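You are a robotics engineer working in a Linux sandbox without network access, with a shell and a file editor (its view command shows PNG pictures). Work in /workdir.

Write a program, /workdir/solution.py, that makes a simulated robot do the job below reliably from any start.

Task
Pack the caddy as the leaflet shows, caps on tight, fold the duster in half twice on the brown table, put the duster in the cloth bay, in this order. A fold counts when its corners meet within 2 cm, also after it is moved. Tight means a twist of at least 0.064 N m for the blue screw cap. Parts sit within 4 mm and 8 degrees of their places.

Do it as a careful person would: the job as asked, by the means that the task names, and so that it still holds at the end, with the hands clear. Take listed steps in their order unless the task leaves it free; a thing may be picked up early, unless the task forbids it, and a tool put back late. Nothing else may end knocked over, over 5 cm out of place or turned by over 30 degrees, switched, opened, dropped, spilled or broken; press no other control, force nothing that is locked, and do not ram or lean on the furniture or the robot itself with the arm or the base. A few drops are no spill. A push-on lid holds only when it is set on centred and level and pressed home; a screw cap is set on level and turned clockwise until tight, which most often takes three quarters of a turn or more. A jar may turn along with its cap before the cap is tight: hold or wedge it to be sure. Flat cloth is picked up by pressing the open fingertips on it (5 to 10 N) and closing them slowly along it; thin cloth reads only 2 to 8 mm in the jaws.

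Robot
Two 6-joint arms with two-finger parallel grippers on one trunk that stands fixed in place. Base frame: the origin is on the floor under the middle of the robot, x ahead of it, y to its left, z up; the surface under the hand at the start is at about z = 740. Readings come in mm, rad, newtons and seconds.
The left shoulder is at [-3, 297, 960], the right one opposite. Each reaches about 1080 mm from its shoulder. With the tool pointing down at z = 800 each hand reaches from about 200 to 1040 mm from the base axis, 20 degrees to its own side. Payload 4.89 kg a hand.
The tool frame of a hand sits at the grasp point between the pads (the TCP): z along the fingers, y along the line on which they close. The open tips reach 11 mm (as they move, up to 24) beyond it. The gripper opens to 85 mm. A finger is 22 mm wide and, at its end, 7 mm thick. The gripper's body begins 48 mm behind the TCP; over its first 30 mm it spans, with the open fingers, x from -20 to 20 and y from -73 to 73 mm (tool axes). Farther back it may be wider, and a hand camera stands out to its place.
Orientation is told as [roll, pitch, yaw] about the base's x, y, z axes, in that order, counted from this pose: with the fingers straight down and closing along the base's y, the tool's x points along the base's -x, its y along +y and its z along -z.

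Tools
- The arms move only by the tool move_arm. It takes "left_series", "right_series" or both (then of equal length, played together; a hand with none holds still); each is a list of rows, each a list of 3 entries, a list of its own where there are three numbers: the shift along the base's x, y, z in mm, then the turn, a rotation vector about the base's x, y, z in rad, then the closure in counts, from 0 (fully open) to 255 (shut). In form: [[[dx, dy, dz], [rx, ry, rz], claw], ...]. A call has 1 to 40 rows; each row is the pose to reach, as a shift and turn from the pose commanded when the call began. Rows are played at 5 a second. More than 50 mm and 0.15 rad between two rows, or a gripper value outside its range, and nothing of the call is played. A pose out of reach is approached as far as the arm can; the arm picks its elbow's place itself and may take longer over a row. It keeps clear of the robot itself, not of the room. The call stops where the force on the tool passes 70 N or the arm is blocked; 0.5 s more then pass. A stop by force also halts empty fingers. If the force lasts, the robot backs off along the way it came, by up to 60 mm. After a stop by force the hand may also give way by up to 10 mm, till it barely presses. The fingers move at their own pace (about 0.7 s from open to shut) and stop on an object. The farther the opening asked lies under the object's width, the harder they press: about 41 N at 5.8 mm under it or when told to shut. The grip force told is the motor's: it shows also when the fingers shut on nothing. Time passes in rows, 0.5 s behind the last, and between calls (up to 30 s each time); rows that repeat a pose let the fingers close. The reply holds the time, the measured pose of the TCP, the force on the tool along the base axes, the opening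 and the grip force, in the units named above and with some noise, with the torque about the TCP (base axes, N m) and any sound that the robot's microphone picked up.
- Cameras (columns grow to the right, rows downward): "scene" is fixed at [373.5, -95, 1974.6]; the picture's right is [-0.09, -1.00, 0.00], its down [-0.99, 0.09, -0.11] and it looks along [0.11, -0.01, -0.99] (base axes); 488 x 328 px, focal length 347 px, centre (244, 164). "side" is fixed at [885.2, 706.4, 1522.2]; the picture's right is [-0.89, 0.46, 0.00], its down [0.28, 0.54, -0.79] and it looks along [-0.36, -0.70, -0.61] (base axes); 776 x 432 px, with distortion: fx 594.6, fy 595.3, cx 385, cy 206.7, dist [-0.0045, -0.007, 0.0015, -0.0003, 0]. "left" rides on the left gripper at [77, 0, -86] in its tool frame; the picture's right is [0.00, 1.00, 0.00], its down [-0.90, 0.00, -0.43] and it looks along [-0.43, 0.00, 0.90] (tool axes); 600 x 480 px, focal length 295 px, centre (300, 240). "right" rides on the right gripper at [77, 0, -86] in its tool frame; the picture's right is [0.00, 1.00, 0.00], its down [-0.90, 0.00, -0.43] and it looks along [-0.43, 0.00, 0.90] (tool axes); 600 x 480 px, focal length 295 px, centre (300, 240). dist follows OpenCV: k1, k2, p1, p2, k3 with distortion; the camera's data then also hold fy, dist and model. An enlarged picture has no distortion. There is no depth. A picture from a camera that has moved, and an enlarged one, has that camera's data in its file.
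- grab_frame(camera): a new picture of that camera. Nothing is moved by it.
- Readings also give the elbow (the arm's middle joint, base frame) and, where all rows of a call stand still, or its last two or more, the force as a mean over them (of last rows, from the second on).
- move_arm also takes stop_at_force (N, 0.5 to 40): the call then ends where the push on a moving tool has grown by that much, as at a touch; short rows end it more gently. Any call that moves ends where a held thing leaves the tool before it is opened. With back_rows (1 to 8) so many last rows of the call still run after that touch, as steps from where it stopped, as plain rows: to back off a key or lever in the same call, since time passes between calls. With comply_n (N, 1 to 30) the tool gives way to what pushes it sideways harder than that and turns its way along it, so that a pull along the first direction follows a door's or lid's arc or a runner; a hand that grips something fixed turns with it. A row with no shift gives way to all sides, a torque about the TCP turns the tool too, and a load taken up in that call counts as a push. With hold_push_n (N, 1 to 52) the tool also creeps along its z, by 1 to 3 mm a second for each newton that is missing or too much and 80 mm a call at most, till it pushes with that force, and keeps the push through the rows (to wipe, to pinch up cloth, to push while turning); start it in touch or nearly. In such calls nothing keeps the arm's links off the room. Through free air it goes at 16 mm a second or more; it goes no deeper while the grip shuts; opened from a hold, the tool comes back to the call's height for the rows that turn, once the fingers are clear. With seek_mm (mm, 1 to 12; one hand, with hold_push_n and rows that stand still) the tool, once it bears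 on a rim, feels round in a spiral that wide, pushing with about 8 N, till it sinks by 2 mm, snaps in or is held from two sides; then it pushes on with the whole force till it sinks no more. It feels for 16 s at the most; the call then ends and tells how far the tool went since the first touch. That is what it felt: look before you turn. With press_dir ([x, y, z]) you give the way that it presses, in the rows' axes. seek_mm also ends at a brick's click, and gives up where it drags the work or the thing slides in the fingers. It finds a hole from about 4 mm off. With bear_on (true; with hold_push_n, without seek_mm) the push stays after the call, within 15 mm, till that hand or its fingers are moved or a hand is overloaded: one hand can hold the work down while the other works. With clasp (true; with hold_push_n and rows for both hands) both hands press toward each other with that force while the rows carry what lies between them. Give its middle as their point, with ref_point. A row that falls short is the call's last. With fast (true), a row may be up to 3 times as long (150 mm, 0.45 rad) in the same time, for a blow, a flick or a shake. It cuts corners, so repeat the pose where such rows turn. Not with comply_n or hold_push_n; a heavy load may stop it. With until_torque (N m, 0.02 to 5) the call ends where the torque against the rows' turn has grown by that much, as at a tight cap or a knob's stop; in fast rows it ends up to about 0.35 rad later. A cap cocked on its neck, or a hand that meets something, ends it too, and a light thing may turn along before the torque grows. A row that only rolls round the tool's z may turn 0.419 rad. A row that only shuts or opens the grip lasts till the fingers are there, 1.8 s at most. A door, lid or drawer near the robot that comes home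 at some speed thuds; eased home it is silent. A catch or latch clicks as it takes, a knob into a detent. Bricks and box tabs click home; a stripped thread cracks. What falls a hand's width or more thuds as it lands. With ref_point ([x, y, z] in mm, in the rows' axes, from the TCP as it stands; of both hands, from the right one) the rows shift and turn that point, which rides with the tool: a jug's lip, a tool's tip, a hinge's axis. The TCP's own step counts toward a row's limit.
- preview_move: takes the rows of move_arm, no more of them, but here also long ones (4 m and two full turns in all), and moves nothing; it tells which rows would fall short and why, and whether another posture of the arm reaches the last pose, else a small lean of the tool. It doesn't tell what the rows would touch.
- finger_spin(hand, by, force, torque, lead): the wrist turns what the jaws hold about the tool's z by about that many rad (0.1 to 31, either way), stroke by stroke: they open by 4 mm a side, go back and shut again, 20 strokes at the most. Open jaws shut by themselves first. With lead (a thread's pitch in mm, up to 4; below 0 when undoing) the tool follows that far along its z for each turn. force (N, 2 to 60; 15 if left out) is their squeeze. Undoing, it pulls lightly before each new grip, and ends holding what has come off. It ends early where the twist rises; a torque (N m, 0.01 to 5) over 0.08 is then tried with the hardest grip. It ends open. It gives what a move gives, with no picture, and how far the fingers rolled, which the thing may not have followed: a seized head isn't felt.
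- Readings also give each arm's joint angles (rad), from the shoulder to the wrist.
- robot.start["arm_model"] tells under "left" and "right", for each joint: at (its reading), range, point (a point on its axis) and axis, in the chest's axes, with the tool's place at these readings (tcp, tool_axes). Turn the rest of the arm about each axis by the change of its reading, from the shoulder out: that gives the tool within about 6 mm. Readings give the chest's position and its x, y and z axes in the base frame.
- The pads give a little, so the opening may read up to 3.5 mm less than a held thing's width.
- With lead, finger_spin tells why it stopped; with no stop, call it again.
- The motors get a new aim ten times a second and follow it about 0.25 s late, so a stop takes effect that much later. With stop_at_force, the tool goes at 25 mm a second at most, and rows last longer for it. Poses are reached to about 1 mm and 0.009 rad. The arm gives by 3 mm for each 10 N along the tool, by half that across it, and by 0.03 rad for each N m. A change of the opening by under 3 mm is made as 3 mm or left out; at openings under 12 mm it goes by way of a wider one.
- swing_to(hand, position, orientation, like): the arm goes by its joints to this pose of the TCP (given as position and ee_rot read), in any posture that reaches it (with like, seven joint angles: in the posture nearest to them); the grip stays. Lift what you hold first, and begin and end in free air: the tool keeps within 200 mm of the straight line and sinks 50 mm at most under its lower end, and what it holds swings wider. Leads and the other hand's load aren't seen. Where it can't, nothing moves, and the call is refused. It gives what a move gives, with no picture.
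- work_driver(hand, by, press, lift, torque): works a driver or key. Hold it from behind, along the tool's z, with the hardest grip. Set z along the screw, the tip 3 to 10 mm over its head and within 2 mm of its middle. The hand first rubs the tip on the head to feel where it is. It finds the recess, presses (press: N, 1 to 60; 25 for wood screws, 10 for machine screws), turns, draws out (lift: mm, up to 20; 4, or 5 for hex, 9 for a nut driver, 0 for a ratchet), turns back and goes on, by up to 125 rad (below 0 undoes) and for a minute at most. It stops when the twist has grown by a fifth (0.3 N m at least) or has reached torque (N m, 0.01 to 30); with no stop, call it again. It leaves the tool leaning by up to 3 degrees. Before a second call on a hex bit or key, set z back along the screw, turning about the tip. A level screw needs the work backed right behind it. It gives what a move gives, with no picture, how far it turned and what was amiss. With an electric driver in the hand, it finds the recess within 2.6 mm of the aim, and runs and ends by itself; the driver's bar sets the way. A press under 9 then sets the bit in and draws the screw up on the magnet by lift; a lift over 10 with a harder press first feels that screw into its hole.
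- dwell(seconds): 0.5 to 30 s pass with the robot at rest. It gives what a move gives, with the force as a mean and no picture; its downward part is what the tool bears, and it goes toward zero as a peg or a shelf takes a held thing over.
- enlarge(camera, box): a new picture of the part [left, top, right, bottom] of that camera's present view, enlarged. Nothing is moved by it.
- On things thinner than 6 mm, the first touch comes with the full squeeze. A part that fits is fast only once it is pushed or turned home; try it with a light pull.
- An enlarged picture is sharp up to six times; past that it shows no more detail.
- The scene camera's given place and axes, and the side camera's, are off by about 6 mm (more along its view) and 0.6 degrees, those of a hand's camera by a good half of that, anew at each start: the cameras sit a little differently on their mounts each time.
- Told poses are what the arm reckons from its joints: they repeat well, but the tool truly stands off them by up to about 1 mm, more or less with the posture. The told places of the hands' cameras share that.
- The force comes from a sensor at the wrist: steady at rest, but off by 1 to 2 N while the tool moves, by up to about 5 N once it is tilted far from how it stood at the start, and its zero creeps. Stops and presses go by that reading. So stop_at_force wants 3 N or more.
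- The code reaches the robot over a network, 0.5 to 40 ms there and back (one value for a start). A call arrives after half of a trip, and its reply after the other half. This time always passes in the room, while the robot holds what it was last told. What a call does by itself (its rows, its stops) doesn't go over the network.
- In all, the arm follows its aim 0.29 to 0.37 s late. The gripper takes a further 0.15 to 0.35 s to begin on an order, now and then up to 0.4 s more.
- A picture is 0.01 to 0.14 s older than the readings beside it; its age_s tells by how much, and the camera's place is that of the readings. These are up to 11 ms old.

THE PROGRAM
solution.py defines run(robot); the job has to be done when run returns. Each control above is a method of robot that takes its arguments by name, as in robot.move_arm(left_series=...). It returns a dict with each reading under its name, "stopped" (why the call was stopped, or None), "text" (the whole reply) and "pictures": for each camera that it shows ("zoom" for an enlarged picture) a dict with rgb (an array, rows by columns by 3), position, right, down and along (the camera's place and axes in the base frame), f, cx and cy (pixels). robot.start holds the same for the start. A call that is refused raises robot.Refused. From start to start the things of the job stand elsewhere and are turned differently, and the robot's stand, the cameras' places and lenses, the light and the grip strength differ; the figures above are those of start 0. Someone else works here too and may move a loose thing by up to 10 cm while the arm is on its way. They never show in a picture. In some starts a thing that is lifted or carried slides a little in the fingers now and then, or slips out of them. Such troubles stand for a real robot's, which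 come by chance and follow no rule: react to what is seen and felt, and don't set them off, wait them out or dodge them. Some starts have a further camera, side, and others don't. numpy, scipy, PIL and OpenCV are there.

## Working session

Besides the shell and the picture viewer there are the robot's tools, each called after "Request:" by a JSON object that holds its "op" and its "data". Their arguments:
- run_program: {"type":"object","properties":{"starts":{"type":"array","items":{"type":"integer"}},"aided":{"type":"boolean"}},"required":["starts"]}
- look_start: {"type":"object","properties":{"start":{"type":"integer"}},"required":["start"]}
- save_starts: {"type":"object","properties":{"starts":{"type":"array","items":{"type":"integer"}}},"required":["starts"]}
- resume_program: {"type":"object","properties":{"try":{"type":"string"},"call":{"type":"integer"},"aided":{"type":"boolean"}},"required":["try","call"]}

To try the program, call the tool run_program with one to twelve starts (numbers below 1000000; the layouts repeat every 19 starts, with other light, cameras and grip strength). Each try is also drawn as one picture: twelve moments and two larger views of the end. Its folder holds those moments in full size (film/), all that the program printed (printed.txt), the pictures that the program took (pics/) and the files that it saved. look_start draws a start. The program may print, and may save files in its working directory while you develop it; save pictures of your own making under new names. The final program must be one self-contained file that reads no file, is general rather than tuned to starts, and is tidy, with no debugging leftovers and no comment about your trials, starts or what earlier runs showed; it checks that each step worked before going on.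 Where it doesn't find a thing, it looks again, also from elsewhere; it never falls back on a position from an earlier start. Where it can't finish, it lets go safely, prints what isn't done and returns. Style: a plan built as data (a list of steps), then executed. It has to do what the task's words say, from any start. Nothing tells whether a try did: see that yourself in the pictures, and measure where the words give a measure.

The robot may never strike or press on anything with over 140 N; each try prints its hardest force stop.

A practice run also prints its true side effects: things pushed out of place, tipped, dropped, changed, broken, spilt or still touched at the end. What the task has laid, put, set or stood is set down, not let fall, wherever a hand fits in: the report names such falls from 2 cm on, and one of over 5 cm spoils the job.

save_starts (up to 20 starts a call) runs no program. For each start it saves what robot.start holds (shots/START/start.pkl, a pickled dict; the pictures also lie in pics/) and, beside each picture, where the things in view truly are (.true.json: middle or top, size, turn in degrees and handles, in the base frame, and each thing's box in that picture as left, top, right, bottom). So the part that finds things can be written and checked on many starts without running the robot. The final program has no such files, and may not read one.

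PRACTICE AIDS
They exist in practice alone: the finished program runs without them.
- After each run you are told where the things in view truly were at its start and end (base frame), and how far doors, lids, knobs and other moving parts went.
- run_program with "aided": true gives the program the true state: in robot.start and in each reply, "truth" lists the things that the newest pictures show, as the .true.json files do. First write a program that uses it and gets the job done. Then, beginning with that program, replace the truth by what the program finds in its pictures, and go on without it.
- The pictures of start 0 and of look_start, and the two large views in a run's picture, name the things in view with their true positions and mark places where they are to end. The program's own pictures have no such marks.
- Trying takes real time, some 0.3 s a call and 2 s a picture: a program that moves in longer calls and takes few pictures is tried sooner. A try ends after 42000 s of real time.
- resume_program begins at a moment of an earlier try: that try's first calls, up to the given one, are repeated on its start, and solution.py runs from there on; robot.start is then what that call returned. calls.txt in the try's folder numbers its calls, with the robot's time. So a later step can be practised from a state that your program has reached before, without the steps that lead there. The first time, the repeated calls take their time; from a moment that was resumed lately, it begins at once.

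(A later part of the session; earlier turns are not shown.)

```bash
cd /workdir; cat src/30_vision.py
```

```text
# -------------------------------------------------------------------------------------- vision

#          name: (hue range in degrees, saturation range, brightness range)
COLOURS = {
    "red": ((-25, 13), (0.36, 1.0), (0.10, 1.0)),
    "orange": ((12, 33), (0.68, 1.0), (0.12, 1.0)),
    "yellow": ((34, 68), (0.42, 1.0), (0.12, 1.0)),
    "green": ((85, 152), (0.20, 1.0), (0.08, 1.0)),
    "teal": ((162, 200), (0.25, 1.0), (0.08, 1.0)),
    "blue": ((204, 275), (0.20, 1.0), (0.08, 1.0)),
    "brown": ((10, 38), (0.22, 0.66), (0.12, 1.0)),
    "grey": ((-60, 300), (0.0, 0.26), (0.24, 1.0)),
    "dark": ((-60, 300), (0.0, 0.34), (0.0, 0.34)),
}
MOUNT_ARM = 300.0  # a mount's turn is kept as the shift that it makes at this distance


class View:
    """A picture with its camera; mount corrects the camera's told place (shift and turn, own axes)."""

    def __init__(self, picture, mount=np.zeros(6), hand=None, opening=None):
        self.rgb = np.ascontiguousarray(picture["rgb"], np.uint8)
        self.height, self.width = self.rgb.shape[:2]
        axes = np.array([picture["right"], picture["down"], picture["along"]], float).T
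        self.told = Pose(np.array(picture["position"], float), Rotation.from_matrix(axes).as_matrix())
        self.focal = np.array([picture["f"], picture.get("fy", picture["f"])], float)
        self.centre = np.array([picture["cx"], picture["cy"]], float)
        self.hand, self.opening = hand, opening
        self.tones = cv2.GaussianBlur(np.sqrt(self.rgb.astype(np.float32) + 10), (0, 0), 1.0)
        self.hsv = cv2.cvtColor(cv2.GaussianBlur(self.rgb.astype(np.float32) / 255, (0, 0), 0.8), cv2.COLOR_RGB2HSV)
        self.masks = {}
        self.remount(mount)

    def remount(self, mount):
        self.camera = self.told @ Pose(mount[:3], turn(mount[3:] / MOUNT_ARM))
        self.eye = self.camera.p

    def project(self, points):
        local = self.camera.into(points)
        return self.centre + self.focal * local[..., :2] / np.maximum(local[..., 2:], 1.0)

    def on_level(self, pixels, z):
        """Where the rays of pixels meet the level z."""
        flat = (np.asarray(pixels, float) - self.centre) / self.focal
        rays = np.concatenate([flat, np.ones(flat.shape[:-1] + (1,))], axis=-1) @ self.camera.R.T
        return self.eye + rays * (z - self.eye[2]) / np.minimum(rays[..., 2:], -1e-3)

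    def mask(self, colour):
        if colour not in self.masks:
            values = ((self.hsv[..., 0] + 60) % 360 - 60, self.hsv[..., 1], self.hsv[..., 2])
            self.masks[colour] = np.all([(v >= a) & (v <= b) for v, (a, b) in zip(values, COLOURS[colour])], axis=0)
        return self.masks[colour]

    def shows(self, colour, points):
        u, v = np.moveaxis(self.project(points), -1, 0)
        return self.mask(colour)[np.clip(v, 0, self.height - 1).astype(int), np.clip(u, 0, self.width - 1).astype(int)]

    def sees(self, points, others=()):
        """Which points are in the picture and hidden neither by the gripper nor by other things."""
        pixels = self.project(points)
        seen = ((pixels > 3) & (pixels < (self.width - 3, self.height - 3))).all(axis=-1)
        if self.hand is not None:
            eye, ends = self.hand.into(self.eye), self.hand.into(points)
            for low, high in gripper_boxes(self.opening):
                with np.errstate(divide="ignore", invalid="ignore"):
                    a, b = (low - eye) / (ends - eye), (high - eye) / (ends - eye)
                enter, leave = np.minimum(a, b).max(axis=-1), np.maximum(a, b).min(axis=-1)
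                seen &= ~((enter < leave) & (enter < 1) & (leave > 0))
        for shape, pose in others:
            seen &= ~shape.hides(pose.into(points), pose.into(self.eye), 1.0)
        return seen


def finger_reach(opening):
    """How far the fingertips stand beyond the TCP."""
    return math.sqrt(57.15 ** 2 - (opening / 2 - 5.5) ** 2) - 32.8


def gripper_boxes(opening):
    """Boxes in the tool frame that cover what the hand's camera sees of its own gripper."""
    h, t = opening / 2, finger_reach(opening)
    half = [((-12.5, h - 1, t - 42), (12.5, h + 14, t + 1.5)), ((-19, h - 3, -110), (19, h + 32, t - 37)),
            ((-21, 0, -110), (21, 75, -51))]
    mirrored = [((low[0], -high[1], low[2]), (high[0], -low[1], high[2])) for low, high in half]
    return [(np.array(low, float), np.array(high, float)) for low, high in half + mirrored]


class Edges:
    """The edge strength in a picture across a predicted contour, and how the contour moves with a pose."""
    STEP = 0.5

    def __init__(self, view, points, tangents, twists, pivot, reach_px):
        self.pixels = view.project(points)
        along = unit(view.project(points + 0.1 * tangents) - self.pixels)
        self.normals = np.c_[along[:, 1], -along[:, 0]]
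        moved = points + 0.01 * (twists[:, None, :3] + np.cross(twists[:, None, 3:], points - pivot))
        self.gain = ((view.project(moved) - self.pixels) * self.normals).sum(axis=-1).T / 0.01
        offsets = np.arange(-math.ceil(reach_px) - 2, math.ceil(reach_px) + 2.01, self.STEP)
        tones = 0
        for side in (-1.5, 0.0, 1.5):
            at = (self.pixels + side * along - 0.5)[:, None] + offsets[:, None] * self.normals[:, None]
            tones = tones + cv2.remap(view.tones, at.astype(np.float32), None, cv2.INTER_LINEAR,
                                      borderMode=cv2.BORDER_REPLICATE) / 3
        self.strength = np.linalg.norm(tones[:, 2:] - tones[:, :-2], axis=2)
        self.offsets = offsets[1:-1]

    def votes(self, moves):
        """For each trial move of the pose, how much of the contour then lies on edges."""
        index = np.rint((moves @ self.gain.T - self.offsets[0]) / self.STEP).astype(int)
        wide = cv2.dilate(np.minimum(self.strength, 0.7).astype(np.float32), np.ones((1, 5), np.uint8))
        return wide[np.arange(len(wide)), np.clip(index, 0, len(self.offsets) - 1)].sum(axis=1)

    def nearest(self, reach_px):
        """Offset in pixels of the likeliest edge at each point, and whether there is one."""
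        s, rows = self.strength, np.arange(len(self.strength))
        peaks = np.where((s[:, 1:-1] >= s[:, :-2]) & (s[:, 1:-1] >= s[:, 2:]), s[:, 1:-1], 0)
        i = np.argmax(peaks * np.exp(-0.5 * (self.offsets[1:-1] / reach_px * 1.3) ** 2), axis=1) + 1
        a, b, c = s[rows, i - 1], s[rows, i], s[rows, i + 1]
        fraction = np.clip(0.5 * (a - c) / np.minimum(a - 2 * b + c, -1e-6), -1, 1)
        return self.offsets[i] + self.STEP * fraction, peaks[rows, i - 1] > 0.14


def robust_step(gain, offsets, scale_px, prior_weight, prior_offset):
    """Least squares that gives little weight to stray edges."""
    step = np.zeros(gain.shape[1])
    for scale in (3 * scale_px, 2 * scale_px, scale_px, scale_px, scale_px):
        weight = 1 / (1 + ((offsets - gain @ step) / scale) ** 2) ** 2
        normal = (gain.T * weight) @ gain + np.diag(prior_weight)
        step = np.linalg.solve(normal, (gain.T * weight) @ offsets - prior_weight * prior_offset)
    return step


def slide(direction, span, doubt=None):
    """A freedom of a fit: shift along a direction, searched over +-span."""
    return np.r_[direction, 0, 0, 0], span, doubt or max(span, 3.0)


def tip(axis, span_deg, doubt_deg=None):
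    """A freedom of a fit: turn about an axis through the pivot, searched over +-span_deg."""
    return np.r_[0, 0, 0, np.radians(axis)], span_deg, doubt_deg or max(span_deg, 2.0)


def visible_contour(view, shape, pose, others):
    points, tangents = shape.contour(pose.into(view.eye))
    points, tangents = pose.out(points), tangents @ pose.R.T
    seen = view.sees(points, others)
    return points[seen], tangents[seen]


def fit(views, shape, pose, freedoms, others=(), pivot=None):
    """Fit a shape's contour to pictures. Gives the pose and the share of the contour that lies on edges."""
    twists, spans, doubts = (np.array(column, float) for column in zip(*freedoms))
    pivot_local = np.zeros(3) if pivot is None else pose.into(pivot)
    total, quality = np.zeros(len(twists)), 0.0
    for reach_px in (None, None, 4.0, 2.5, 2.0):
        centre, edges = pose.out(pivot_local), []
        for view in views:
            points, tangents = visible_contour(view, shape, pose, others)
            if len(points) >= 8:
                px_per_mm = view.focal[0] / max(view.camera.into(centre)[2], 30.0)
                reach = reach_px or min(4 + 1.2 * norm(spans) * px_per_mm, 160)
                edges.append(Edges(view, points, tangents, twists, centre, reach))
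        if not edges:
            return pose, 0.0
        gain = np.vstack([e.gain for e in edges])
        if reach_px is None:
            halves = np.minimum(spans * np.abs(gain).mean(axis=0) / 1.2, 24 if (spans > 0).sum() < 3 else 9)
            ticks = [np.linspace(-s, s, 2 * math.ceil(h) + 1) if h > 0 else [0.0] for s, h in zip(spans, halves)]
            moves = np.array(list(itertools.product(*ticks)))
            nearness = 1 - 0.03 * ((moves / np.maximum(spans, 1e-6)) ** 2).sum(axis=1)
            step = moves[np.argmax(sum(e.votes(moves) for e in edges) * nearness)]
            spans = spans * 0.3
        else:
            offsets, found = (np.concatenate(column) for column in zip(*(e.nearest(reach_px) for e in edges)))
            step = robust_step(gain[found], offsets[found], reach_px / 2, 4 / doubts ** 2, total)
            quality = float(np.mean(found & (np.abs(offsets - gain @ step) < 1.5)))
            total += step
        twist = step @ twists
        pose = pose.turned(turn(twist[3:]), centre).shifted(twist[:3])
    return pose, quality


def colour_match(views, shape, feet, R, others=None):
    """How well a part with its foot at each of these places agrees with the colours, and how much of it shows.

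    Without others, the test is the quick one: fewer points, and only the part's middle has to be in sight.
    """
    points, normals, areas, colours = (column[::3] if others is None else column for column in shape.skin)
    points, normals = feet[:, None] + points @ R.T, normals @ R.T
    hit, seen, whole = np.zeros(points.shape[:2]), np.zeros(points.shape[:2]), np.zeros(len(feet))
    for view in views:
        facing = np.maximum((unit(view.eye - points) * normals).sum(axis=-1), 0) * areas
        if others is None:
            weight = facing * view.sees(points.mean(axis=1))[:, None]
        else:
            weight = facing * view.sees(points.reshape(-1, 3), others).reshape(facing.shape)
        seen += weight
        whole = np.maximum(whole, facing.sum(axis=1))
        for colour in set(colours):
            band = colours == colour
            hit[:, band] += weight[:, band] * view.shows(colour, points[:, band])
    # Each colour has to show for itself, however small its band.
    bands = [(hit[:, colours == c].sum(axis=1), seen[:, colours == c].sum(axis=1) + 1e-6) for c in set(colours)]
    score = sum(h / np.sqrt(s) for h, s in bands) / sum(np.sqrt(s) for _, s in bands)
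    return score, seen.sum(axis=1) / whole


def calibrate(sightings, caddy, deck_z=None):
    """Solve for the camera's mount and the caddy's pose from (view, caddy pose as fitted in it alone)."""
    matches = []
    for view, pose in sightings:
        points, tangents = visible_contour(view, CADDY, pose, ())
        edges = Edges(view, points, tangents, np.zeros((1, 6)), pose.p, 3)
        offsets, found = edges.nearest(2.5)
        pixels = edges.pixels + offsets[:, None] * edges.normals
        matches.append((view, pose.into(points)[found], pixels[found], edges.normals[found]))

    def caddy_at(x):
        return Pose(caddy.p + x[6:9], turn(EZ * x[9] / MOUNT_ARM) @ caddy.R)

    def residuals(x):
        pose, result = caddy_at(x), [0.3 * x[:6]]
        for view, points, pixels, normals in matches:
            view.remount(x[:6])
            result.append(((view.project(pose.out(points)) - pixels) * normals).sum(axis=1))
        if deck_z is not None:
            result.append(np.full(200, 3 * (pose.p[2] + CADDY.DECK_Z - deck_z)))
        return np.concatenate(result)

    x = least_squares(residuals, np.zeros(10)).x
    solution = least_squares(residuals, x, loss="soft_l1", f_scale=0.5)
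    return solution.x[:6], caddy_at(solution.x), float(np.median(np.abs(solution.fun)))
```

```bash
cd /workdir; cat src/40_motion.py src/50_station.py
```

```text
# -------------------------------------------------------------------------------------- motion

UPPER_ARM, FOREARM, WRIST_SIDE, WRIST_LINK, TOOL_LENGTH = 425.0, 392.0, 134.0, 100.0, 242.0
ROLL_LIMIT = 2.85
CAMERA_ON_HAND = Pose(np.array([77.0, 0.0, -86.0]), np.array([[0, -0.903, -0.43], [1, 0, 0], [0, -0.43, 0.903]]))


def finger_points(opening):
    """Points on the corners and outer faces of the two fingers, in the tool frame."""
    h, t = opening / 2, finger_reach(opening)
    half = [(x, h + thickness, t - back) for x in (-11, 0, 11)
            for back, thickness in ((0, 0), (0, 7), (6, 12), (15, 13.5), (25, 13.5), (36, 13.5))]
    return np.array(half + [(x, -y, z) for x, y, z in half], float)


def gripper_balls(opening):
    """Balls (x, y, z, radius) that cover the hand behind its fingers, in the tool frame."""
    h, t = opening / 2, finger_reach(opening)
    knuckle, driver = np.array([h + 17, t - 48]), np.array([52 + 0.13 * opening, -78])
    links = [(*(knuckle + s * (driver - knuckle)), 9.5) for s in (0, 0.33, 0.66, 1)]
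    links += [(h + 7, t - 46, 9.0), (h / 2 + 10, t / 2 - 58, 9.0)]
    balls = [(x, side * y, z, r) for y, z, r in links for x in (-10, 10) for side in (-1, 1)]
    balls += [(x, y, -60, 12) for x in (-9, 9) for y in (-14, 0, 14)] + [(0, y, -90, 30) for y in (-12, 12)]
    balls += [(0, 0, z, 40) for z in range(-125, -280, -30)]
    balls += [(80, 0, -99, 18), (55, 0, -110, 9), (-42, 0, -92, 18), (-42, 0, -106, 18)]
    return np.array(balls, float)


def smooth(t):
    return t * t * (3 - 2 * t)


class Hand:
    """One arm with its gripper and camera."""

    def __init__(self, robot, name):
        self.robot, self.name = robot, name
        self.inward = 1.0 if name == "right" else -1.0
        self.base = np.add(robot.start["arm_model"][name]["point"][0], robot.start["chest position"])
        self.mount = np.zeros(6)
        self.read(robot.start)
        self.claw = self.counts(self.opening)

    def read(self, reply):
        def get(key):
            return reply[f"{self.name}_{key}"]
        self.pose = Pose(np.array(get("position"), float), Rotation.from_euler("xyz", get("ee_rot")).as_matrix() @ DOWN)
        self.force, self.torque = np.array(get("force"), float), np.array(get("wrist_torque"), float)
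        self.opening, self.reply = float(get("opening")), reply
        return reply

    @staticmethod
    def counts(opening):
        return int(np.clip(round(np.interp(opening, (0, 4.3, 25.2, 85.2), (255, 240, 180, 0))), 0, 255))

    def posture(self, p, R):
        """For tool poses: balls that cover the arm, the wrist's roll, and whether the pose is in easy reach."""
        z = R[..., :, 2]
        wrist = p - TOOL_LENGTH * z
        d = wrist - self.base
        across = np.maximum(np.hypot(d[..., 0], d[..., 1]), WRIST_SIDE + 1)
        pan = np.arctan2(d[..., 1], d[..., 0]) - self.inward * np.arcsin(WRIST_SIDE / across)
        ahead = np.stack([np.cos(pan), np.sin(pan), 0 * pan], axis=-1)
        left = np.cross(EZ, ahead)
        link = unit(np.cross(z, left))
        corner = wrist - WRIST_LINK * link
        forearm_end = corner - (WRIST_SIDE - 7) * self.inward * left
        r, h = ((forearm_end - self.base) * ahead).sum(axis=-1), forearm_end[..., 2] - self.base[2]
        span = np.maximum(np.hypot(r, h), 1.0)
        bend = np.arccos(np.clip((UPPER_ARM ** 2 + span ** 2 - FOREARM ** 2) / (2 * UPPER_ARM * span), -1, 1))
        rise = (np.arctan2(h, r) + bend)[..., None]
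        elbow = self.base + UPPER_ARM * (np.cos(rise) * ahead + np.sin(rise) * EZ)
        outer = forearm_end - 22 * self.inward * left
        centres = [a + s * (b - a) for a, b in ((wrist, corner), (corner, outer), (forearm_end, elbow))
                   for s in (0.25, 0.5, 0.75, 1.0)]
        x = R[..., :, 0]
        roll = np.arctan2((np.cross(x, link) * z).sum(axis=-1), -(x * link).sum(axis=-1))
        easy = (span < UPPER_ARM + FOREARM - 12) & (span > 190) & (r > 130) & (np.abs((z * left).sum(axis=-1)) < 0.9)
        return np.stack(centres, axis=-2), roll, easy & (np.abs(roll) < ROLL_LIMIT)

    def path(self, start, goal, step=35.0, turn_step=0.11):
        """Poses from start to goal: a straight line, turning the way round that the wrist allows."""
        q = Rotation.from_matrix(goal.R @ start.R.T).as_quat()
        spin = (2 * math.atan2(q[2], q[3]) + math.pi) % (2 * math.pi) - math.pi
        lean = rotvec(turn(-spin * EZ) @ goal.R @ start.R.T)
        for total in (spin, spin - math.copysign(2 * math.pi, spin)):
            count = max(norm(goal.p - start.p) / step, math.hypot(total, norm(lean)) / turn_step)
            count = max(1, math.ceil(1.5 * count))
            poses = [Pose(start.p + s * (goal.p - start.p), turn(s * total * EZ) @ turn(s * lean) @ start.R)
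                     for s in smooth(np.arange(1, count + 1) / count)]
            roll = self.posture(np.array([start.p] + [x.p for x in poses]), np.array([start.R] + [x.R for x in poses]))[1]
            if np.abs(np.diff(roll)).max() < math.pi:
                break
        return poses

    def rows(self, poses):
        return [[(x.p - self.pose.p).tolist(), rotvec(x.R @ self.pose.R.T).tolist(), self.claw] for x in poses]

    def play(self, rows, **options):
        return self.read(self.robot.move_arm(**{self.name + "_series": rows}, **options))

    def follow(self, poses, **options):
        """Pass through the poses, in as few calls as possible. Gives the reason of a stop, or None."""
        while poses:
            count = 0
            while count < min(len(poses), 40) and norm(rotvec(poses[count].R @ self.pose.R.T)) < 2.9:
                count += 1
            first = self.path(self.pose, poses[0], 45.0, 0.14)[:-1] if self.far_from(poses[0]) else []
            batch = (first + poses[:count])[:40]
            poses = poses[max(len(batch) - len(first), 0):]
            stopped = self.play(self.rows(batch), **options)["stopped"]
            if stopped:
                return stopped
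        return None

    def far_from(self, pose):
        return norm(pose.p - self.pose.p) > 48 or norm(rotvec(pose.R @ self.pose.R.T)) > 0.145

    def go(self, *goals, opening=None, rest=0, step=35.0, **options):
        """Move through the goals and stay there for some rows. Gives the reason of a stop, or None."""
        if opening is not None:
            self.claw = self.counts(opening)
        poses = []
        for start, goal in zip((self.pose,) + goals, goals):
            poses += self.path(start, goal, step)
        stopped = self.follow(poses + [goals[-1]] * rest, **options)
        if not stopped and (norm(goals[-1].p - self.pose.p) > 12 or self.far_from(goals[-1])):
            return "the pose was out of reach"
        return stopped

    def creep(self, shift, step, force):
        """Move straight by shift at an even pace until a touch. Tells whether there was one."""
        count = max(1, math.ceil(norm(shift) / step))
        return bool(self.follow([self.pose.shifted(shift * i / count) for i in range(1, count + 1)], stop_at_force=force))

    def stay(self, rows, **options):
        return self.play([[[0, 0, 0], [0, 0, 0], self.claw]] * rows, **options)

    def set_opening(self, opening, rows=4):
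        self.claw = self.counts(opening)
        self.stay(rows)

    def look(self):
        picture = self.robot.grab_frame(camera=self.name)["pictures"][self.name]
        return View(picture, self.mount, self.pose, self.opening)

    def look_at(self, points, margin):
        """An enlarged picture of these points with a margin (mm) round them."""
        local = (self.pose @ CAMERA_ON_HAND).into(points)
        lens = self.robot.start["pictures"][self.name]
        height, width = lens["rgb"].shape[:2]
        depth = np.maximum(local[:, 2:], 20.0)
        pixels = (lens["cx"], lens["cy"]) + lens["f"] * local[:, :2] / depth
        low, high = (pixels - lens["f"] * margin / depth).min(axis=0), (pixels + lens["f"] * margin / depth).max(axis=0)
        half = np.array([width, height]) / 2 * np.clip(((high - low) / (width, height)).max(), 1 / 6, 1)
        middle = np.clip((low + high) / 2, half, (width, height) - half)
        box = [int(round(v)) for v in (*(middle - half), *(middle + half))]
        return View(self.robot.enlarge(camera=self.name, box=box)["pictures"]["zoom"], self.mount, self.pose, self.opening)


# ------------------------------------------------------------------------- what is where, and room

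WALL_GAP = 8.0          # between the table's right edge and the wall
LEAFLET_SLOPE = 0.35    # the leaflet stands behind the caddy and leans back by this much
LEAFLET_HEIGHT = 270.0
REST_HEIGHT = 19.0      # axis of a brush on the brush rest
ARM_RADIUS = 50.0
ROOMY = 10.0            # clearance beyond this is worth nothing more
#                    point looked at (caddy frame), distance, yaw, lean
CALIBRATION_VIEWS = [((0, -60, 24), 290, 0, 0), ((0, -100, 24), 230, -90, -25), ((0, -60, 24), 240, -150, 10),
                     ((0, -60, 24), 220, 0, -20), ((0, -100, 24), 230, 90, 30)]
SURVEY_VIEWS = [((-150, -70, 0), 380, 0, 5), ((-150, 190, 0), 380, 0, 5), ((-150, -60, 0), 360, -90, -10),
                ((-40, -60, 0), 400, 0, 10), ((-100, 330, 0), 420, 0, 0), ((-200, 60, 0), 330, 60, 15)]


class Station:
    """Both hands, and what is known of the table and the things on it."""

    def __init__(self, robot):
        self.robot = robot
        self.left, self.right = Hand(robot, "left"), Hand(robot, "right")
        self.parts = make_parts()
        self.caddy = None
        self.wall = -CADDY.HALF_Y - 60  # the wall's y in the caddy's frame, until it is measured
        self.front = -CADDY.HALF_X - 230

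    @property
    def table_z(self):
        return self.caddy.p[2]

    def things(self, but=()):
        return [(p.shape, p.pose) for name, p in self.parts.items() if p.pose is not None and name not in but]

    def room_distance(self, points):
        """Distance of points from the wall and from the space that the leaflet may take."""
        u, v, h = np.moveaxis(self.caddy.into(points), -1, 0)
        face = (CADDY.HALF_X + 4 + LEAFLET_SLOPE * np.minimum(h, LEAFLET_HEIGHT) - u) * 0.94
        return np.minimum(v - self.wall, np.maximum(face, np.maximum(h - LEAFLET_HEIGHT, v - 350)))

    def distance(self, points, but=()):
        nearest = np.minimum(self.room_distance(points), CADDY.distance(self.caddy.into(points)))
        for shape, pose in self.things(but):
            nearest = np.minimum(nearest, shape.distance(pose.into(points)))
        return nearest

    def clearance(self, hand, poses, opening, but=(), load=None):
        """Free room round the hand, its arm and its load (points in the tool frame) at each pose."""
        p, R = np.array([x.p for x in poses]), np.array([x.R for x in poses])

        def placed(points):
            return p[:, None] + np.einsum("nij,kj->nki", R, points)

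        fingers = finger_points(opening) if load is None else np.vstack([finger_points(opening), load])
        balls = gripper_balls(opening)
        centres = placed(balls[:, :3])
        body = np.minimum(self.distance(centres, but), centres[..., 2] - self.table_z) - balls[:, 3]
        arm, _, easy = hand.posture(p, R)
        arm = np.minimum(self.room_distance(arm), arm[..., 2] - self.table_z - 150) - ARM_RADIUS
        tips = self.distance(placed(fingers), but) + 2
        return np.where(easy, np.minimum(np.minimum(tips.min(axis=1), body.min(axis=1)), arm.min(axis=1)), -99.0)

    def route(self, hand, goal, opening, but=(), load=None):
        """Corners of a way to goal: up, across at the least height that is free, and down."""
        start, away = hand.pose, self.caddy.R[:, 1]
        ends = self.clearance(hand, [start, goal], opening, but, load)
        best, best_room = None, -np.inf
        lowest = max(start.p[2], goal.p[2])
        for rise, aside in sorted(itertools.product((0, 25, 50, 80, 120, 160), (0, 50, 110, 180)), key=sum):
            up, over = (x.raised(lowest + rise - x.p[2]) for x in (start, goal))
            corners = [up, up.shifted(away * aside), over.shifted(away * aside), over, goal]
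            across = [x for a, b in zip(corners[:3], corners[1:4]) for x in hand.path(a, b, 20.0)]
            room = self.clearance(hand, across, opening, but, load)
            from_end = np.min([[norm(x.p - e.p) + 150 * norm(rotvec(x.R @ e.R.T)) for x in across] for e in (up, over)], axis=0)
            room = (room - np.minimum(14.0, min(ends.min(), 14.0) - 1 + from_end / 10)).min()
            if room > best_room:
                best, best_room = corners, room
            if room >= 0:
                break
        if best_room < -9:
            raise Failed("no free way for the hand")
        return [b for a, b in zip([start] + best, best) if norm(a.p - b.p) + 100 * norm(a.R - b.R) > 0.5] or [goal]

    def travel(self, goal, opening=None, hand=None, rest=2):
        """Take an empty hand to a pose."""
        hand = hand or self.right
        stopped = hand.go(*self.route(hand, goal, max(hand.opening, opening or 0)), opening=opening, rest=rest, step=45)
        if stopped:
            raise Failed(f"the {hand.name} hand did not get there: {stopped}")

    def viewpoint(self, target, distance, yaw, lean):
        """A pose of the right hand, clear of the room, whose camera has the target above the fingers."""
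        R = self.caddy.R @ tool_axes(yaw, lean)
        eye = target - distance * R @ CAMERA_ON_HAND.R @ unit([0, -0.17, 1])
        pose = Pose(eye - R @ CAMERA_ON_HAND.p, R)
        pose = pose.raised(max(0.0, self.table_z + 175 - pose.p[2]))
        shifts = sorted(itertools.product((0, -40, -80, -130, 50), range(0, 150, 20), (0, 30, 60)), key=norm)
        poses = [pose.shifted(self.caddy.R @ s) for s in shifts]
        room = self.clearance(self.right, poses, 85.0)
        return poses[int(np.argmax(np.minimum(room, 15)))]

    def look_from(self, target, distance, yaw, lean):
        self.travel(self.viewpoint(self.caddy.out(target), distance, yaw, lean), opening=85)
        return self.right.look()

    # ---- the caddy and the table

    def spot_caddy(self, pictures):
        """The caddy's rough pose from the first picture that shows all of it."""
        for picture in pictures:
            view = View(picture)
            count, labels, stats, _ = cv2.connectedComponentsWithStats(view.mask("teal").astype(np.uint8))
            for label in 1 + np.argsort(-stats[1:, cv2.CC_STAT_AREA])[:3]:
                mask = cv2.morphologyEx((labels == label).astype(np.uint8), cv2.MORPH_OPEN, np.ones((3, 3), np.uint8))
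                pixels = np.argwhere(mask)[:, ::-1] + 0.5
                if len(pixels) < 200:
                    continue
                middle, size, angle = cv2.minAreaRect(view.on_level(pixels, TABLE_Z + 20)[:, :2].astype(np.float32))
                if abs(max(size) - 2 * CADDY.HALF_Y - 8) < 30 and abs(min(size) - 2 * CADDY.HALF_X - 8) < 35:
                    yaw = (angle + (90 if size[0] > size[1] else 0) + 90) % 180 - 90
                    return Pose(np.array([*middle, TABLE_Z]), turn(EZ * math.radians(yaw)))
        return None

    def park_left(self):
        hand = self.left
        high = max(hand.pose.p[2], TABLE_Z + 330)
        hand.go(hand.pose.raised(high - hand.pose.p[2]), Pose(np.array([420.0, 380.0, high]), DOWN), opening=85, step=45)

    def find_caddy(self):
        pictures = self.robot.start["pictures"]
        self.caddy = self.spot_caddy([pictures[c] for c in ("scene", "right", "side", "left") if c in pictures])
        self.park_left()
        for x, y in ((400, -380), (520, -300), (420, -150)):
            if self.caddy is None:
                self.right.go(Pose(np.array([x, y, TABLE_Z + 380]), DOWN), rest=2)
                self.caddy = self.spot_caddy([self.robot.grab_frame(camera=c)["pictures"][c] for c in ("right", "scene")])
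        if self.caddy is None:
            raise Failed("the caddy was not found")

    def calibrate_camera(self):
        """Measure the caddy's pose and the right camera's true mount, from several sides and one touch."""
        hand, sightings, span = self.right, [], 28
        deck = [(x, y, CADDY.DECK_Z) for x in (-CADDY.HALF_X, CADDY.HALF_X) for y in (-CADDY.HALF_Y, CADDY.DIVIDE_Y)]
        for target, *where in CALIBRATION_VIEWS:
            self.travel(self.viewpoint(self.caddy.out(target), *where), opening=85, rest=4)
            view = hand.look_at(self.caddy.out(deck), span)
            middle = self.caddy.out(np.mean(deck, axis=0))
            pose, _ = fit([view], CADDY, self.caddy, [slide(EX, span), slide(EY, span), tip(EZ, span / 7)], pivot=middle)
            pose, quality = fit([view], CADDY, pose, [slide(EX, 3), slide(EY, 3), slide(EZ, 6), tip(EZ, 0, 2),
                                                     tip(EX, 0, 1), tip(EY, 0, 1)], pivot=middle)
            if quality > 0.45:
                sightings.append((view, pose))
                hand.mount, self.caddy, _ = calibrate(sightings, self.caddy)
                span = 14
        if len(sightings) < 3:
            raise Failed("the caddy could not be measured")
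        spot = Pose(self.caddy.out((-34, -104, CADDY.DECK_Z + finger_reach(0) + 7)), self.caddy.R @ tool_axes(0))
        spot = spot.shifted(self.caddy.R[:, 1] * 58)
        self.travel(spot.raised(40), opening=0, rest=0)
        hand.go(spot, step=20)
        touched = hand.creep(-14 * EZ, 1.0, 3.5)
        deck_z = hand.pose.p[2] - finger_reach(0) if touched else None
        hand.go(spot.raised(60))
        hand.mount, self.caddy, misfit = calibrate(sightings, self.caddy, deck_z)
        if misfit > 1.0:
            raise Failed("the views of the caddy disagree")

    def measure_table(self, views):
        """Find the table's right edge, behind which the wall stands."""
        ys = np.arange(-CADDY.HALF_Y - 30, -CADDY.HALF_Y - 200, -1.0)
        points = self.caddy.out(np.stack(np.broadcast_arrays(np.arange(-280.0, 100, 10), ys[:, None], 0.0), axis=-1))
        seen = [view.sees(points) for view in views]
        brown = sum((s & view.shows("brown", points)).sum(axis=1) for s, view in zip(seen, views))
        beyond = np.flatnonzero(brown < 0.25 * sum(s.sum(axis=1) for s in seen))
        if len(beyond):
            self.wall = ys[beyond[0]] - WALL_GAP

    # ---- the parts

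    def postures(self, part, standing):
        """The ways a part can rest: (axes, offset of its foot from the spot on the floor under its middle)."""
        if standing:
            return [(np.eye(3), np.zeros(3))]
        shape = part.shape
        heights = [shape.radius] if part.stands else [REST_HEIGHT, part.width / 2 + 1]
        return [(frame_along(heading(a)), EZ * h - heading(a) * shape.height / 2) for a in range(0, 360, 10) for h in heights]

    def refine(self, name, views, pose, span):
        """Fit a resting part near a pose. Gives the pose and a score from its edges and colours."""
        shape, others = self.parts[name].shape, self.things([name])
        others = [(s, p) for s, p in others if norm((p.p - pose.p)[:2]) < 220]
        freedoms = [slide(EX, span), slide(EY, span)] + ([] if pose.axis[2] > 0.7 else [tip(EZ, min(span, 6))])
        pose, quality = fit(views, shape, pose, freedoms, others, pivot=pose.out(EZ * shape.height / 2))
        colour, shown = colour_match(views, shape, pose.p[None], pose.R, others)
        return pose, float(quality * colour[0] * min(1.0, shown[0] / 0.5))

    def search(self, name, views, standing):
        """Look for a part all over the table. Gives its pose or None."""
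        part = self.parts[name]
        shape, others = part.shape, self.things([name])
        spots = np.stack(np.broadcast_arrays(np.arange(self.front, CADDY.HALF_X + 10, 4)[:, None],
                                             np.arange(self.wall + 10, 620, 4), 0.0), axis=-1).reshape(-1, 3)
        spots[:, 2] = CADDY.floor(spots)
        spots = self.caddy.out(spots)
        postures = self.postures(part, standing)
        middles = spots + postures[0][1] + postures[0][0][:, 2] * shape.height / 2
        likely = np.any([view.sees(middles) & view.shows(c, middles) for view in views for c in set(shape.skin[3])], axis=0)
        for other, pose in others:
            likely &= other.distance(pose.into(middles)) > 0.6 * float(shape.radius_at(shape.height / 2))
        spots = spots[likely]
        if not len(spots):
            return None
        scores = np.array([colour_match(views, shape, spots + offset, R)[0] for R, offset in postures])
        best, best_score = None, 0.3
        for _ in range(6):
            i, j = np.unravel_index(np.argmax(scores), scores.shape)
            if scores[i, j] < max(0.4, best_score):
                break
            scores[:, np.linalg.norm(spots - spots[j], axis=1) < 10] = 0
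            pose, score = self.refine(name, views, Pose(spots[j] + postures[i][1], postures[i][0]), 7)
            if score > best_score:
                best, best_score = pose, score
        return best

    def survey(self):
        """Find the caddy, the wall and all the parts."""
        self.find_caddy()
        self.calibrate_camera()
        views = [self.look_from(*where) for where in SURVEY_VIEWS[:3]]
        self.measure_table(views)
        for name, part in self.parts.items():
            part.pose = self.search(name, views, part.stands)
        for name, part in self.parts.items():
            if part.pose is None:
                self.find_again(name)

    def find_again(self, name):
        """Look for a part from one place after another, also for one that has fallen over."""
        part = self.parts[name]
        part.pose, views = None, []
        for where in SURVEY_VIEWS:
            views = views[-2:] + [self.look_from(*where)]
            for standing in (part.stands, not part.stands):
                if part.pose is None and len(views) > 1:
                    part.pose = self.search(name, views, standing)
            if part.pose is not None:
                return
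        raise Failed(f"the {name} was not found")

    def gone(self, view):
        """The loose parts that should show in a picture where they were, and don't."""
        names = []
        for name, part in self.parts.items():
            if part.pose is not None and not part.packed:
                colour, shown = colour_match([view], part.shape, part.pose.p[None], part.pose.R, self.things([name]))
                if shown[0] > 0.6 and colour[0] < 0.35:
                    names.append(name)
        return names
```

```bash
cd /workdir; cat dev/hooks.py dev/e4.py dev/t1.py dev/prof.py tools/*.py; ls runs runs/007_start0 runs/007_start10; cat runs/007_start0/printed.txt
```

```text
# ======================= development hooks (not part of the final program)
import pickle, time, functools, os
np.set_printoptions(precision=2,suppress=True,linewidth=170)
TN={'dropper bottle':'dropper bottle','spray can':'red spray can','dust blower':'dust blower','polish jar':'polish jar','swab tube':'swab tube','blue cap':'blue screw cap','red cap':'red snap cap','green cap':'green push cap','blue brush':'soft dusting brush','black brush':'stiff flux brush'}
LOG=open('log.txt','w'); TRUE={}; NCALL=[0]; NOW=[0.0]; T0=time.time(); DUMP=[]
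def log(*a):
    print('[%d %.0fs]'%(NCALL[0],NOW[0]),*[('%.2f'%x if isinstance(x,(float,np.floating)) else x) for x in a],file=LOG,flush=True)
class Spy:
    def __init__(s,r):
        s.r=r; s.start=r.start; s.Refused=r.Refused; s.note(r.start)
    def note(s,r):
        for t in r.get('truth') or []: TRUE[t['name']]=t
        NOW[0]=r.get('time_s',NOW[0])
    def __getattr__(s,n):
        def call(**k):
            r=getattr(s.r,n)(**k); NCALL[0]+=1; s.note(r)
            opts={a:b for a,b in k.items() if 'series' not in a and a not in('camera','box')}
            extra=[l for l in r['text'].split('\n') if l and not l.startswith(('left_','right_','chest','time_s','right joints','left joints','taken','stopped'))]
            if opts or r['stopped'] or extra:
                h='left' if 'left_series' in k and 'right_series' not in k else 'right'
                log('   ',n,opts,'->',(r['stopped'] or '')[:110],extra or '',*([np.array(r[h+'_position']),'F',np.array(r[h+'_force']),'Tz',r[h+'_wrist_torque'][2],'w',r[h+'_opening']] if h+'_position' in r else []))
            return r
        return call
def brief(x):
    if isinstance(x,Pose): return 'P(%s ax %s)'%(x.p,x.axis)
    if isinstance(x,(float,np.floating)): return '%.2f'%x
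    if isinstance(x,(tuple,list)): return '('+', '.join(brief(y) for y in x[:6])+')'
    if isinstance(x,View): return 'view'
    if isinstance(x,(Hand,Station,Lathe,Caddy,Part)): return getattr(x,'name','.')
    return str(x)[:90]
def trace(cls,*names):
    for n in names:
        def wrap(f,n=n):
            @functools.wraps(f)
            def g(*a,**k):
                t=time.process_time()
                try: r=f(*a,**k)
                except Exception as e: log(n,[x for x in a if isinstance(x,str)],'RAISED',repr(e)); raise
                nm=[x for x in a if isinstance(x,str)]; tr=TRUE.get(TN.get(nm[0])) if nm else None
                log(n,*nm,'->',brief(r),('true %s t%s'%(tr['centre'],tr['tilt']) if tr else ''),'(%.1fs)'%(time.process_time()-t) if time.process_time()-t>1 else '')
                return r
            return g
        if cls is None: globals()[n]=wrap(globals()[n])
        else: setattr(cls,n,wrap(getattr(cls,n)))
def vdict(v):
    return dict(rgb=cv2.imencode('.png',v.rgb)[1],position=v.told.p,right=v.told.R[:,0],down=v.told.R[:,1],along=v.told.R[:,2],f=v.focal[0],cx=v.centre[0],cy=v.centre[1],cam=(v.camera.p,v.camera.R),hand=v.hand and (v.hand.p,v.hand.R),w=v.opening,call=getattr(v,'call',0))
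VIEWS={}
_vi=View.__init__
def _init(s,*a,**k):
    _vi(s,*a,**k); s.call=NCALL[0]; VIEWS[s.call]=vdict(s)
View.__init__=_init
_fit=fit
def fit(views,shape,pose,freedoms,others=(),pivot=None):
    r=_fit(views,shape,pose,freedoms,others,pivot)
    if len(views)==1 and views[0].focal[0]>296:
        v=views[0]; im=(255*(v.rgb/255.)**.75).astype(np.uint8)
        for u in v.project(visible_contour(v,shape,r[0],others)[0]): cv2.circle(im,(int(u[0]),int(u[1])),1,(0,255,255),-1)
        cv2.putText(im,'q%.2f'%r[1],(5,470),0,.6,(255,255,0),2); cv2.imwrite('fit_%03d_%s.jpg'%(v.call,'c' if shape is CADDY else '%d'%shape.height),im[...,::-1])
    return r
def save(st,tag='state'):
    pickle.dump(dict(caddy=st.caddy and (st.caddy.p,st.caddy.R),wall=st.wall,mount=st.right.mount,parts={n:(p.pose and (p.pose.p,p.pose.R),p.packed) for n,p in st.parts.items()}),open(tag+'.pkl','wb'))
def done(st):
    save(st); pickle.dump(VIEWS,open('views.pkl','wb')); log('END real %.0fs'%(time.time()-T0))
def report(st):
    log('caddy',st.caddy.p,'yaw',math.degrees(rotvec(st.caddy.R)[2]),'wall',st.wall,'mount',st.right.mount,'true bay',TRUE.get('cloth bay',{}).get('top'))
    for n,p in st.parts.items():
        t=TRUE.get(TN[n]); c=None if p.pose is None else p.pose.out(EZ*p.shape.height/2)
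        log('  ',n,c,'err',None if c is None or not t else c-t['centre'])
trace(None,'calibrate'); trace(Station,'search','find_again','spot_caddy')
def run(robot):
    st=Station(Spy(robot))
    try: st.survey(); report(st)
    finally: done(st)
import sys,pickle,time; sys.path.insert(0,'/workdir/tools'); from truth import truth
import glob
exec(''.join(open(f).read() for f in sorted(glob.glob('/workdir/src/[1-5]*.py'))))
np.set_printoptions(precision=1,suppress=True,linewidth=170)
TN={'dropper bottle':'dropper bottle','spray can':'red spray can','dust blower':'dust blower','polish jar':'polish jar','swab tube':'swab tube','blue cap':'blue screw cap','red cap':'red snap cap','green cap':'green push cap','blue brush':'soft dusting brush','black brush':'stiff flux brush'}
class R: pass
for s in range(19):
    r=R(); r.start=pickle.load(open(f'/workdir/shots/{s}/start.pkl','rb')); T=truth(s); st=Station(r)
    true=np.array(T['cloth bay']['top'])-[0,77,6]; out=[]
    for c in ('scene','right','side'):
        p=st.spot_caddy([r.start['pictures'][c]]); out.append(None if p is None else np.r_[(p.p-true)[:2],np.degrees(rotvec(p.R)[2])])
    st.caddy=Pose(true); v=View(r.start['pictures']['right'],hand=st.right.pose,opening=85); t=time.time(); st.measure_table([v]); res=[]
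    for n,p in st.parts.items():
        p.pose=st.search(n,[v],p.stands); res.append('-' if p.pose is None else '%d'%norm(p.pose.out(EZ*p.shape.height/2)-T[TN[n]]['centre']))
    print(s,*out,'wall',st.wall,res,'%.1fs'%(time.time()-t))
import sys,pickle; sys.path.insert(0,'/workdir/tools'); from mont import mont
exec(''.join(open('/workdir/src/'+f).read() for f in ('10_base.py','20_shapes.py','30_vision.py')))
np.set_printoptions(precision=2,suppress=True,linewidth=160)
def draw(v,items,scale=1.0):
    im=cv2.resize(v.rgb,None,fx=scale,fy=scale,interpolation=cv2.INTER_CUBIC); im=(255*(im/255.)**.75).astype(np.uint8)
    for sh,po in items:
        for u in v.project(visible_contour(v,sh,po,())[0])*scale: cv2.circle(im,(int(u[0]),int(u[1])),1,(0,255,255),-1)
    return im
if __name__=='__main__':
    o=pickle.load(open('/workdir/runs/005_start0/e2.pkl','rb')); m=np.load('/workdir/dev/m0.npy')
    V=[View(x[1],m) for x in o[:15]]
    for v in V[6:]: print(v.eye)
    ims=[]
    for n,c,idx in (('dropper bottle',(524,-175),(6,14)),('spray can',(521,-246),(7,)),('dust blower',(550,-386),(8,)),('polish jar',(549,-483),(9,)),('swab tube',(526,-563),(10,))):
        po,q=fit([V[i] for i in idx],SHAPES[n],Pose(np.array([*c,738.])),[slide(EX,4),slide(EY,4)]); print(n,po.p,q)
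        ims+=[draw(V[i],[(SHAPES[n],po)]) for i in idx]
    mont(ims,'/workdir/view/a.png',3,600)
import sys
from PIL import Image, ImageDraw
def mont(ims,out,cols=3,w=600,labels=None):
    ims=[Image.open(i) if isinstance(i,str) else (i if isinstance(i,Image.Image) else Image.fromarray(i)) for i in ims]
    h=max(int(round(i.height*w/i.width)) for i in ims); rows=(len(ims)+cols-1)//cols
    W=Image.new('RGB',(w*min(cols,len(ims)),h*rows))
    for k,i in enumerate(ims):
        j=i.convert('RGB').resize((w,int(round(i.height*w/i.width))),Image.LANCZOS)
        if labels: ImageDraw.Draw(j).text((3,3),str(labels[k]),fill=(255,255,0))
        W.paste(j,((k%cols)*w,(k//cols)*h))
    W.save(out)
if __name__=='__main__':
    fs=sys.argv[4:]
    mont(fs,sys.argv[1],int(sys.argv[2]),int(sys.argv[3]),[f.split('/')[-1][:-4] for f in fs])
import json,glob
def truth(s):
    T={}
    for f in glob.glob(f'/workdir/shots/{s}/pics/000_*.true.json'):
        for o in json.load(open(f))['things']:
            T.setdefault(o['name'],o)
    return T
if __name__=='__main__':
    import pickle
    names=['dropper bottle','red spray can','dust blower','polish jar','swab tube','soft dusting brush','blue screw cap','red snap cap','green push cap','duster','teal caddy','brown table','cleaning kit leaflet']
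    print(names)
    for s in range(19):
        T=truth(s)
        d=pickle.load(open(f'/workdir/shots/{s}/start.pkl','rb'))
        print(s,len(d['pictures']),' | '.join((lambda o:'%d,%d'%tuple(o.get('centre',o.get('top'))[:2])+('/%d'%o['yaw'] if n in('soft dusting brush','teal caddy','cleaning kit leaflet') else ''))(T[n]) if n in T else '-' for n in names))
    for s in range(19):
        T=truth(s); print(s,[c[:3] for c in T['duster']['own_corners']],T['duster']['top_z'],set(T)-set(names), [ (n,T[n]['foot_top_z'],T[n]['tilt']) for n in names[:5]+names[6:9] if n in T and (T[n]['foot_top_z'][0]!=740 or T[n]['tilt'])])
runs:
002_start0
003_start0
004_start0
005_start0
006_start0
007_start0
007_start10
007_start12
007_start7

runs/007_start0:
calls.txt
film
film.png
fit_003_c.jpg
fit_005_c.jpg
fit_007_c.jpg
fit_010_c.jpg
fit_012_c.jpg
log.txt
pics
printed.txt
solution.py
state.pkl
views.pkl

runs/007_start10:
calls.txt
film
film.png
fit_003_c.jpg
fit_005_c.jpg
fit_007_c.jpg
fit_010_c.jpg
fit_012_c.jpg
log.txt
pics
printed.txt
solution.py
state.pkl
views.pkl
Traceback (most recent call last):
  File "solution.py", line 1026, in run
    try: st.survey(); report(st)
         ~~~~~~~~~^^
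  File "solution.py", line 922, in survey
    self.calibrate_camera()
    ~~~~~~~~~~~~~~~~~~~~~^^
  File "solution.py", line 860, in calibrate_camera
    raise Failed("the views of the caddy disagree")
<run_path>.Failed: the views of the caddy disagree
```

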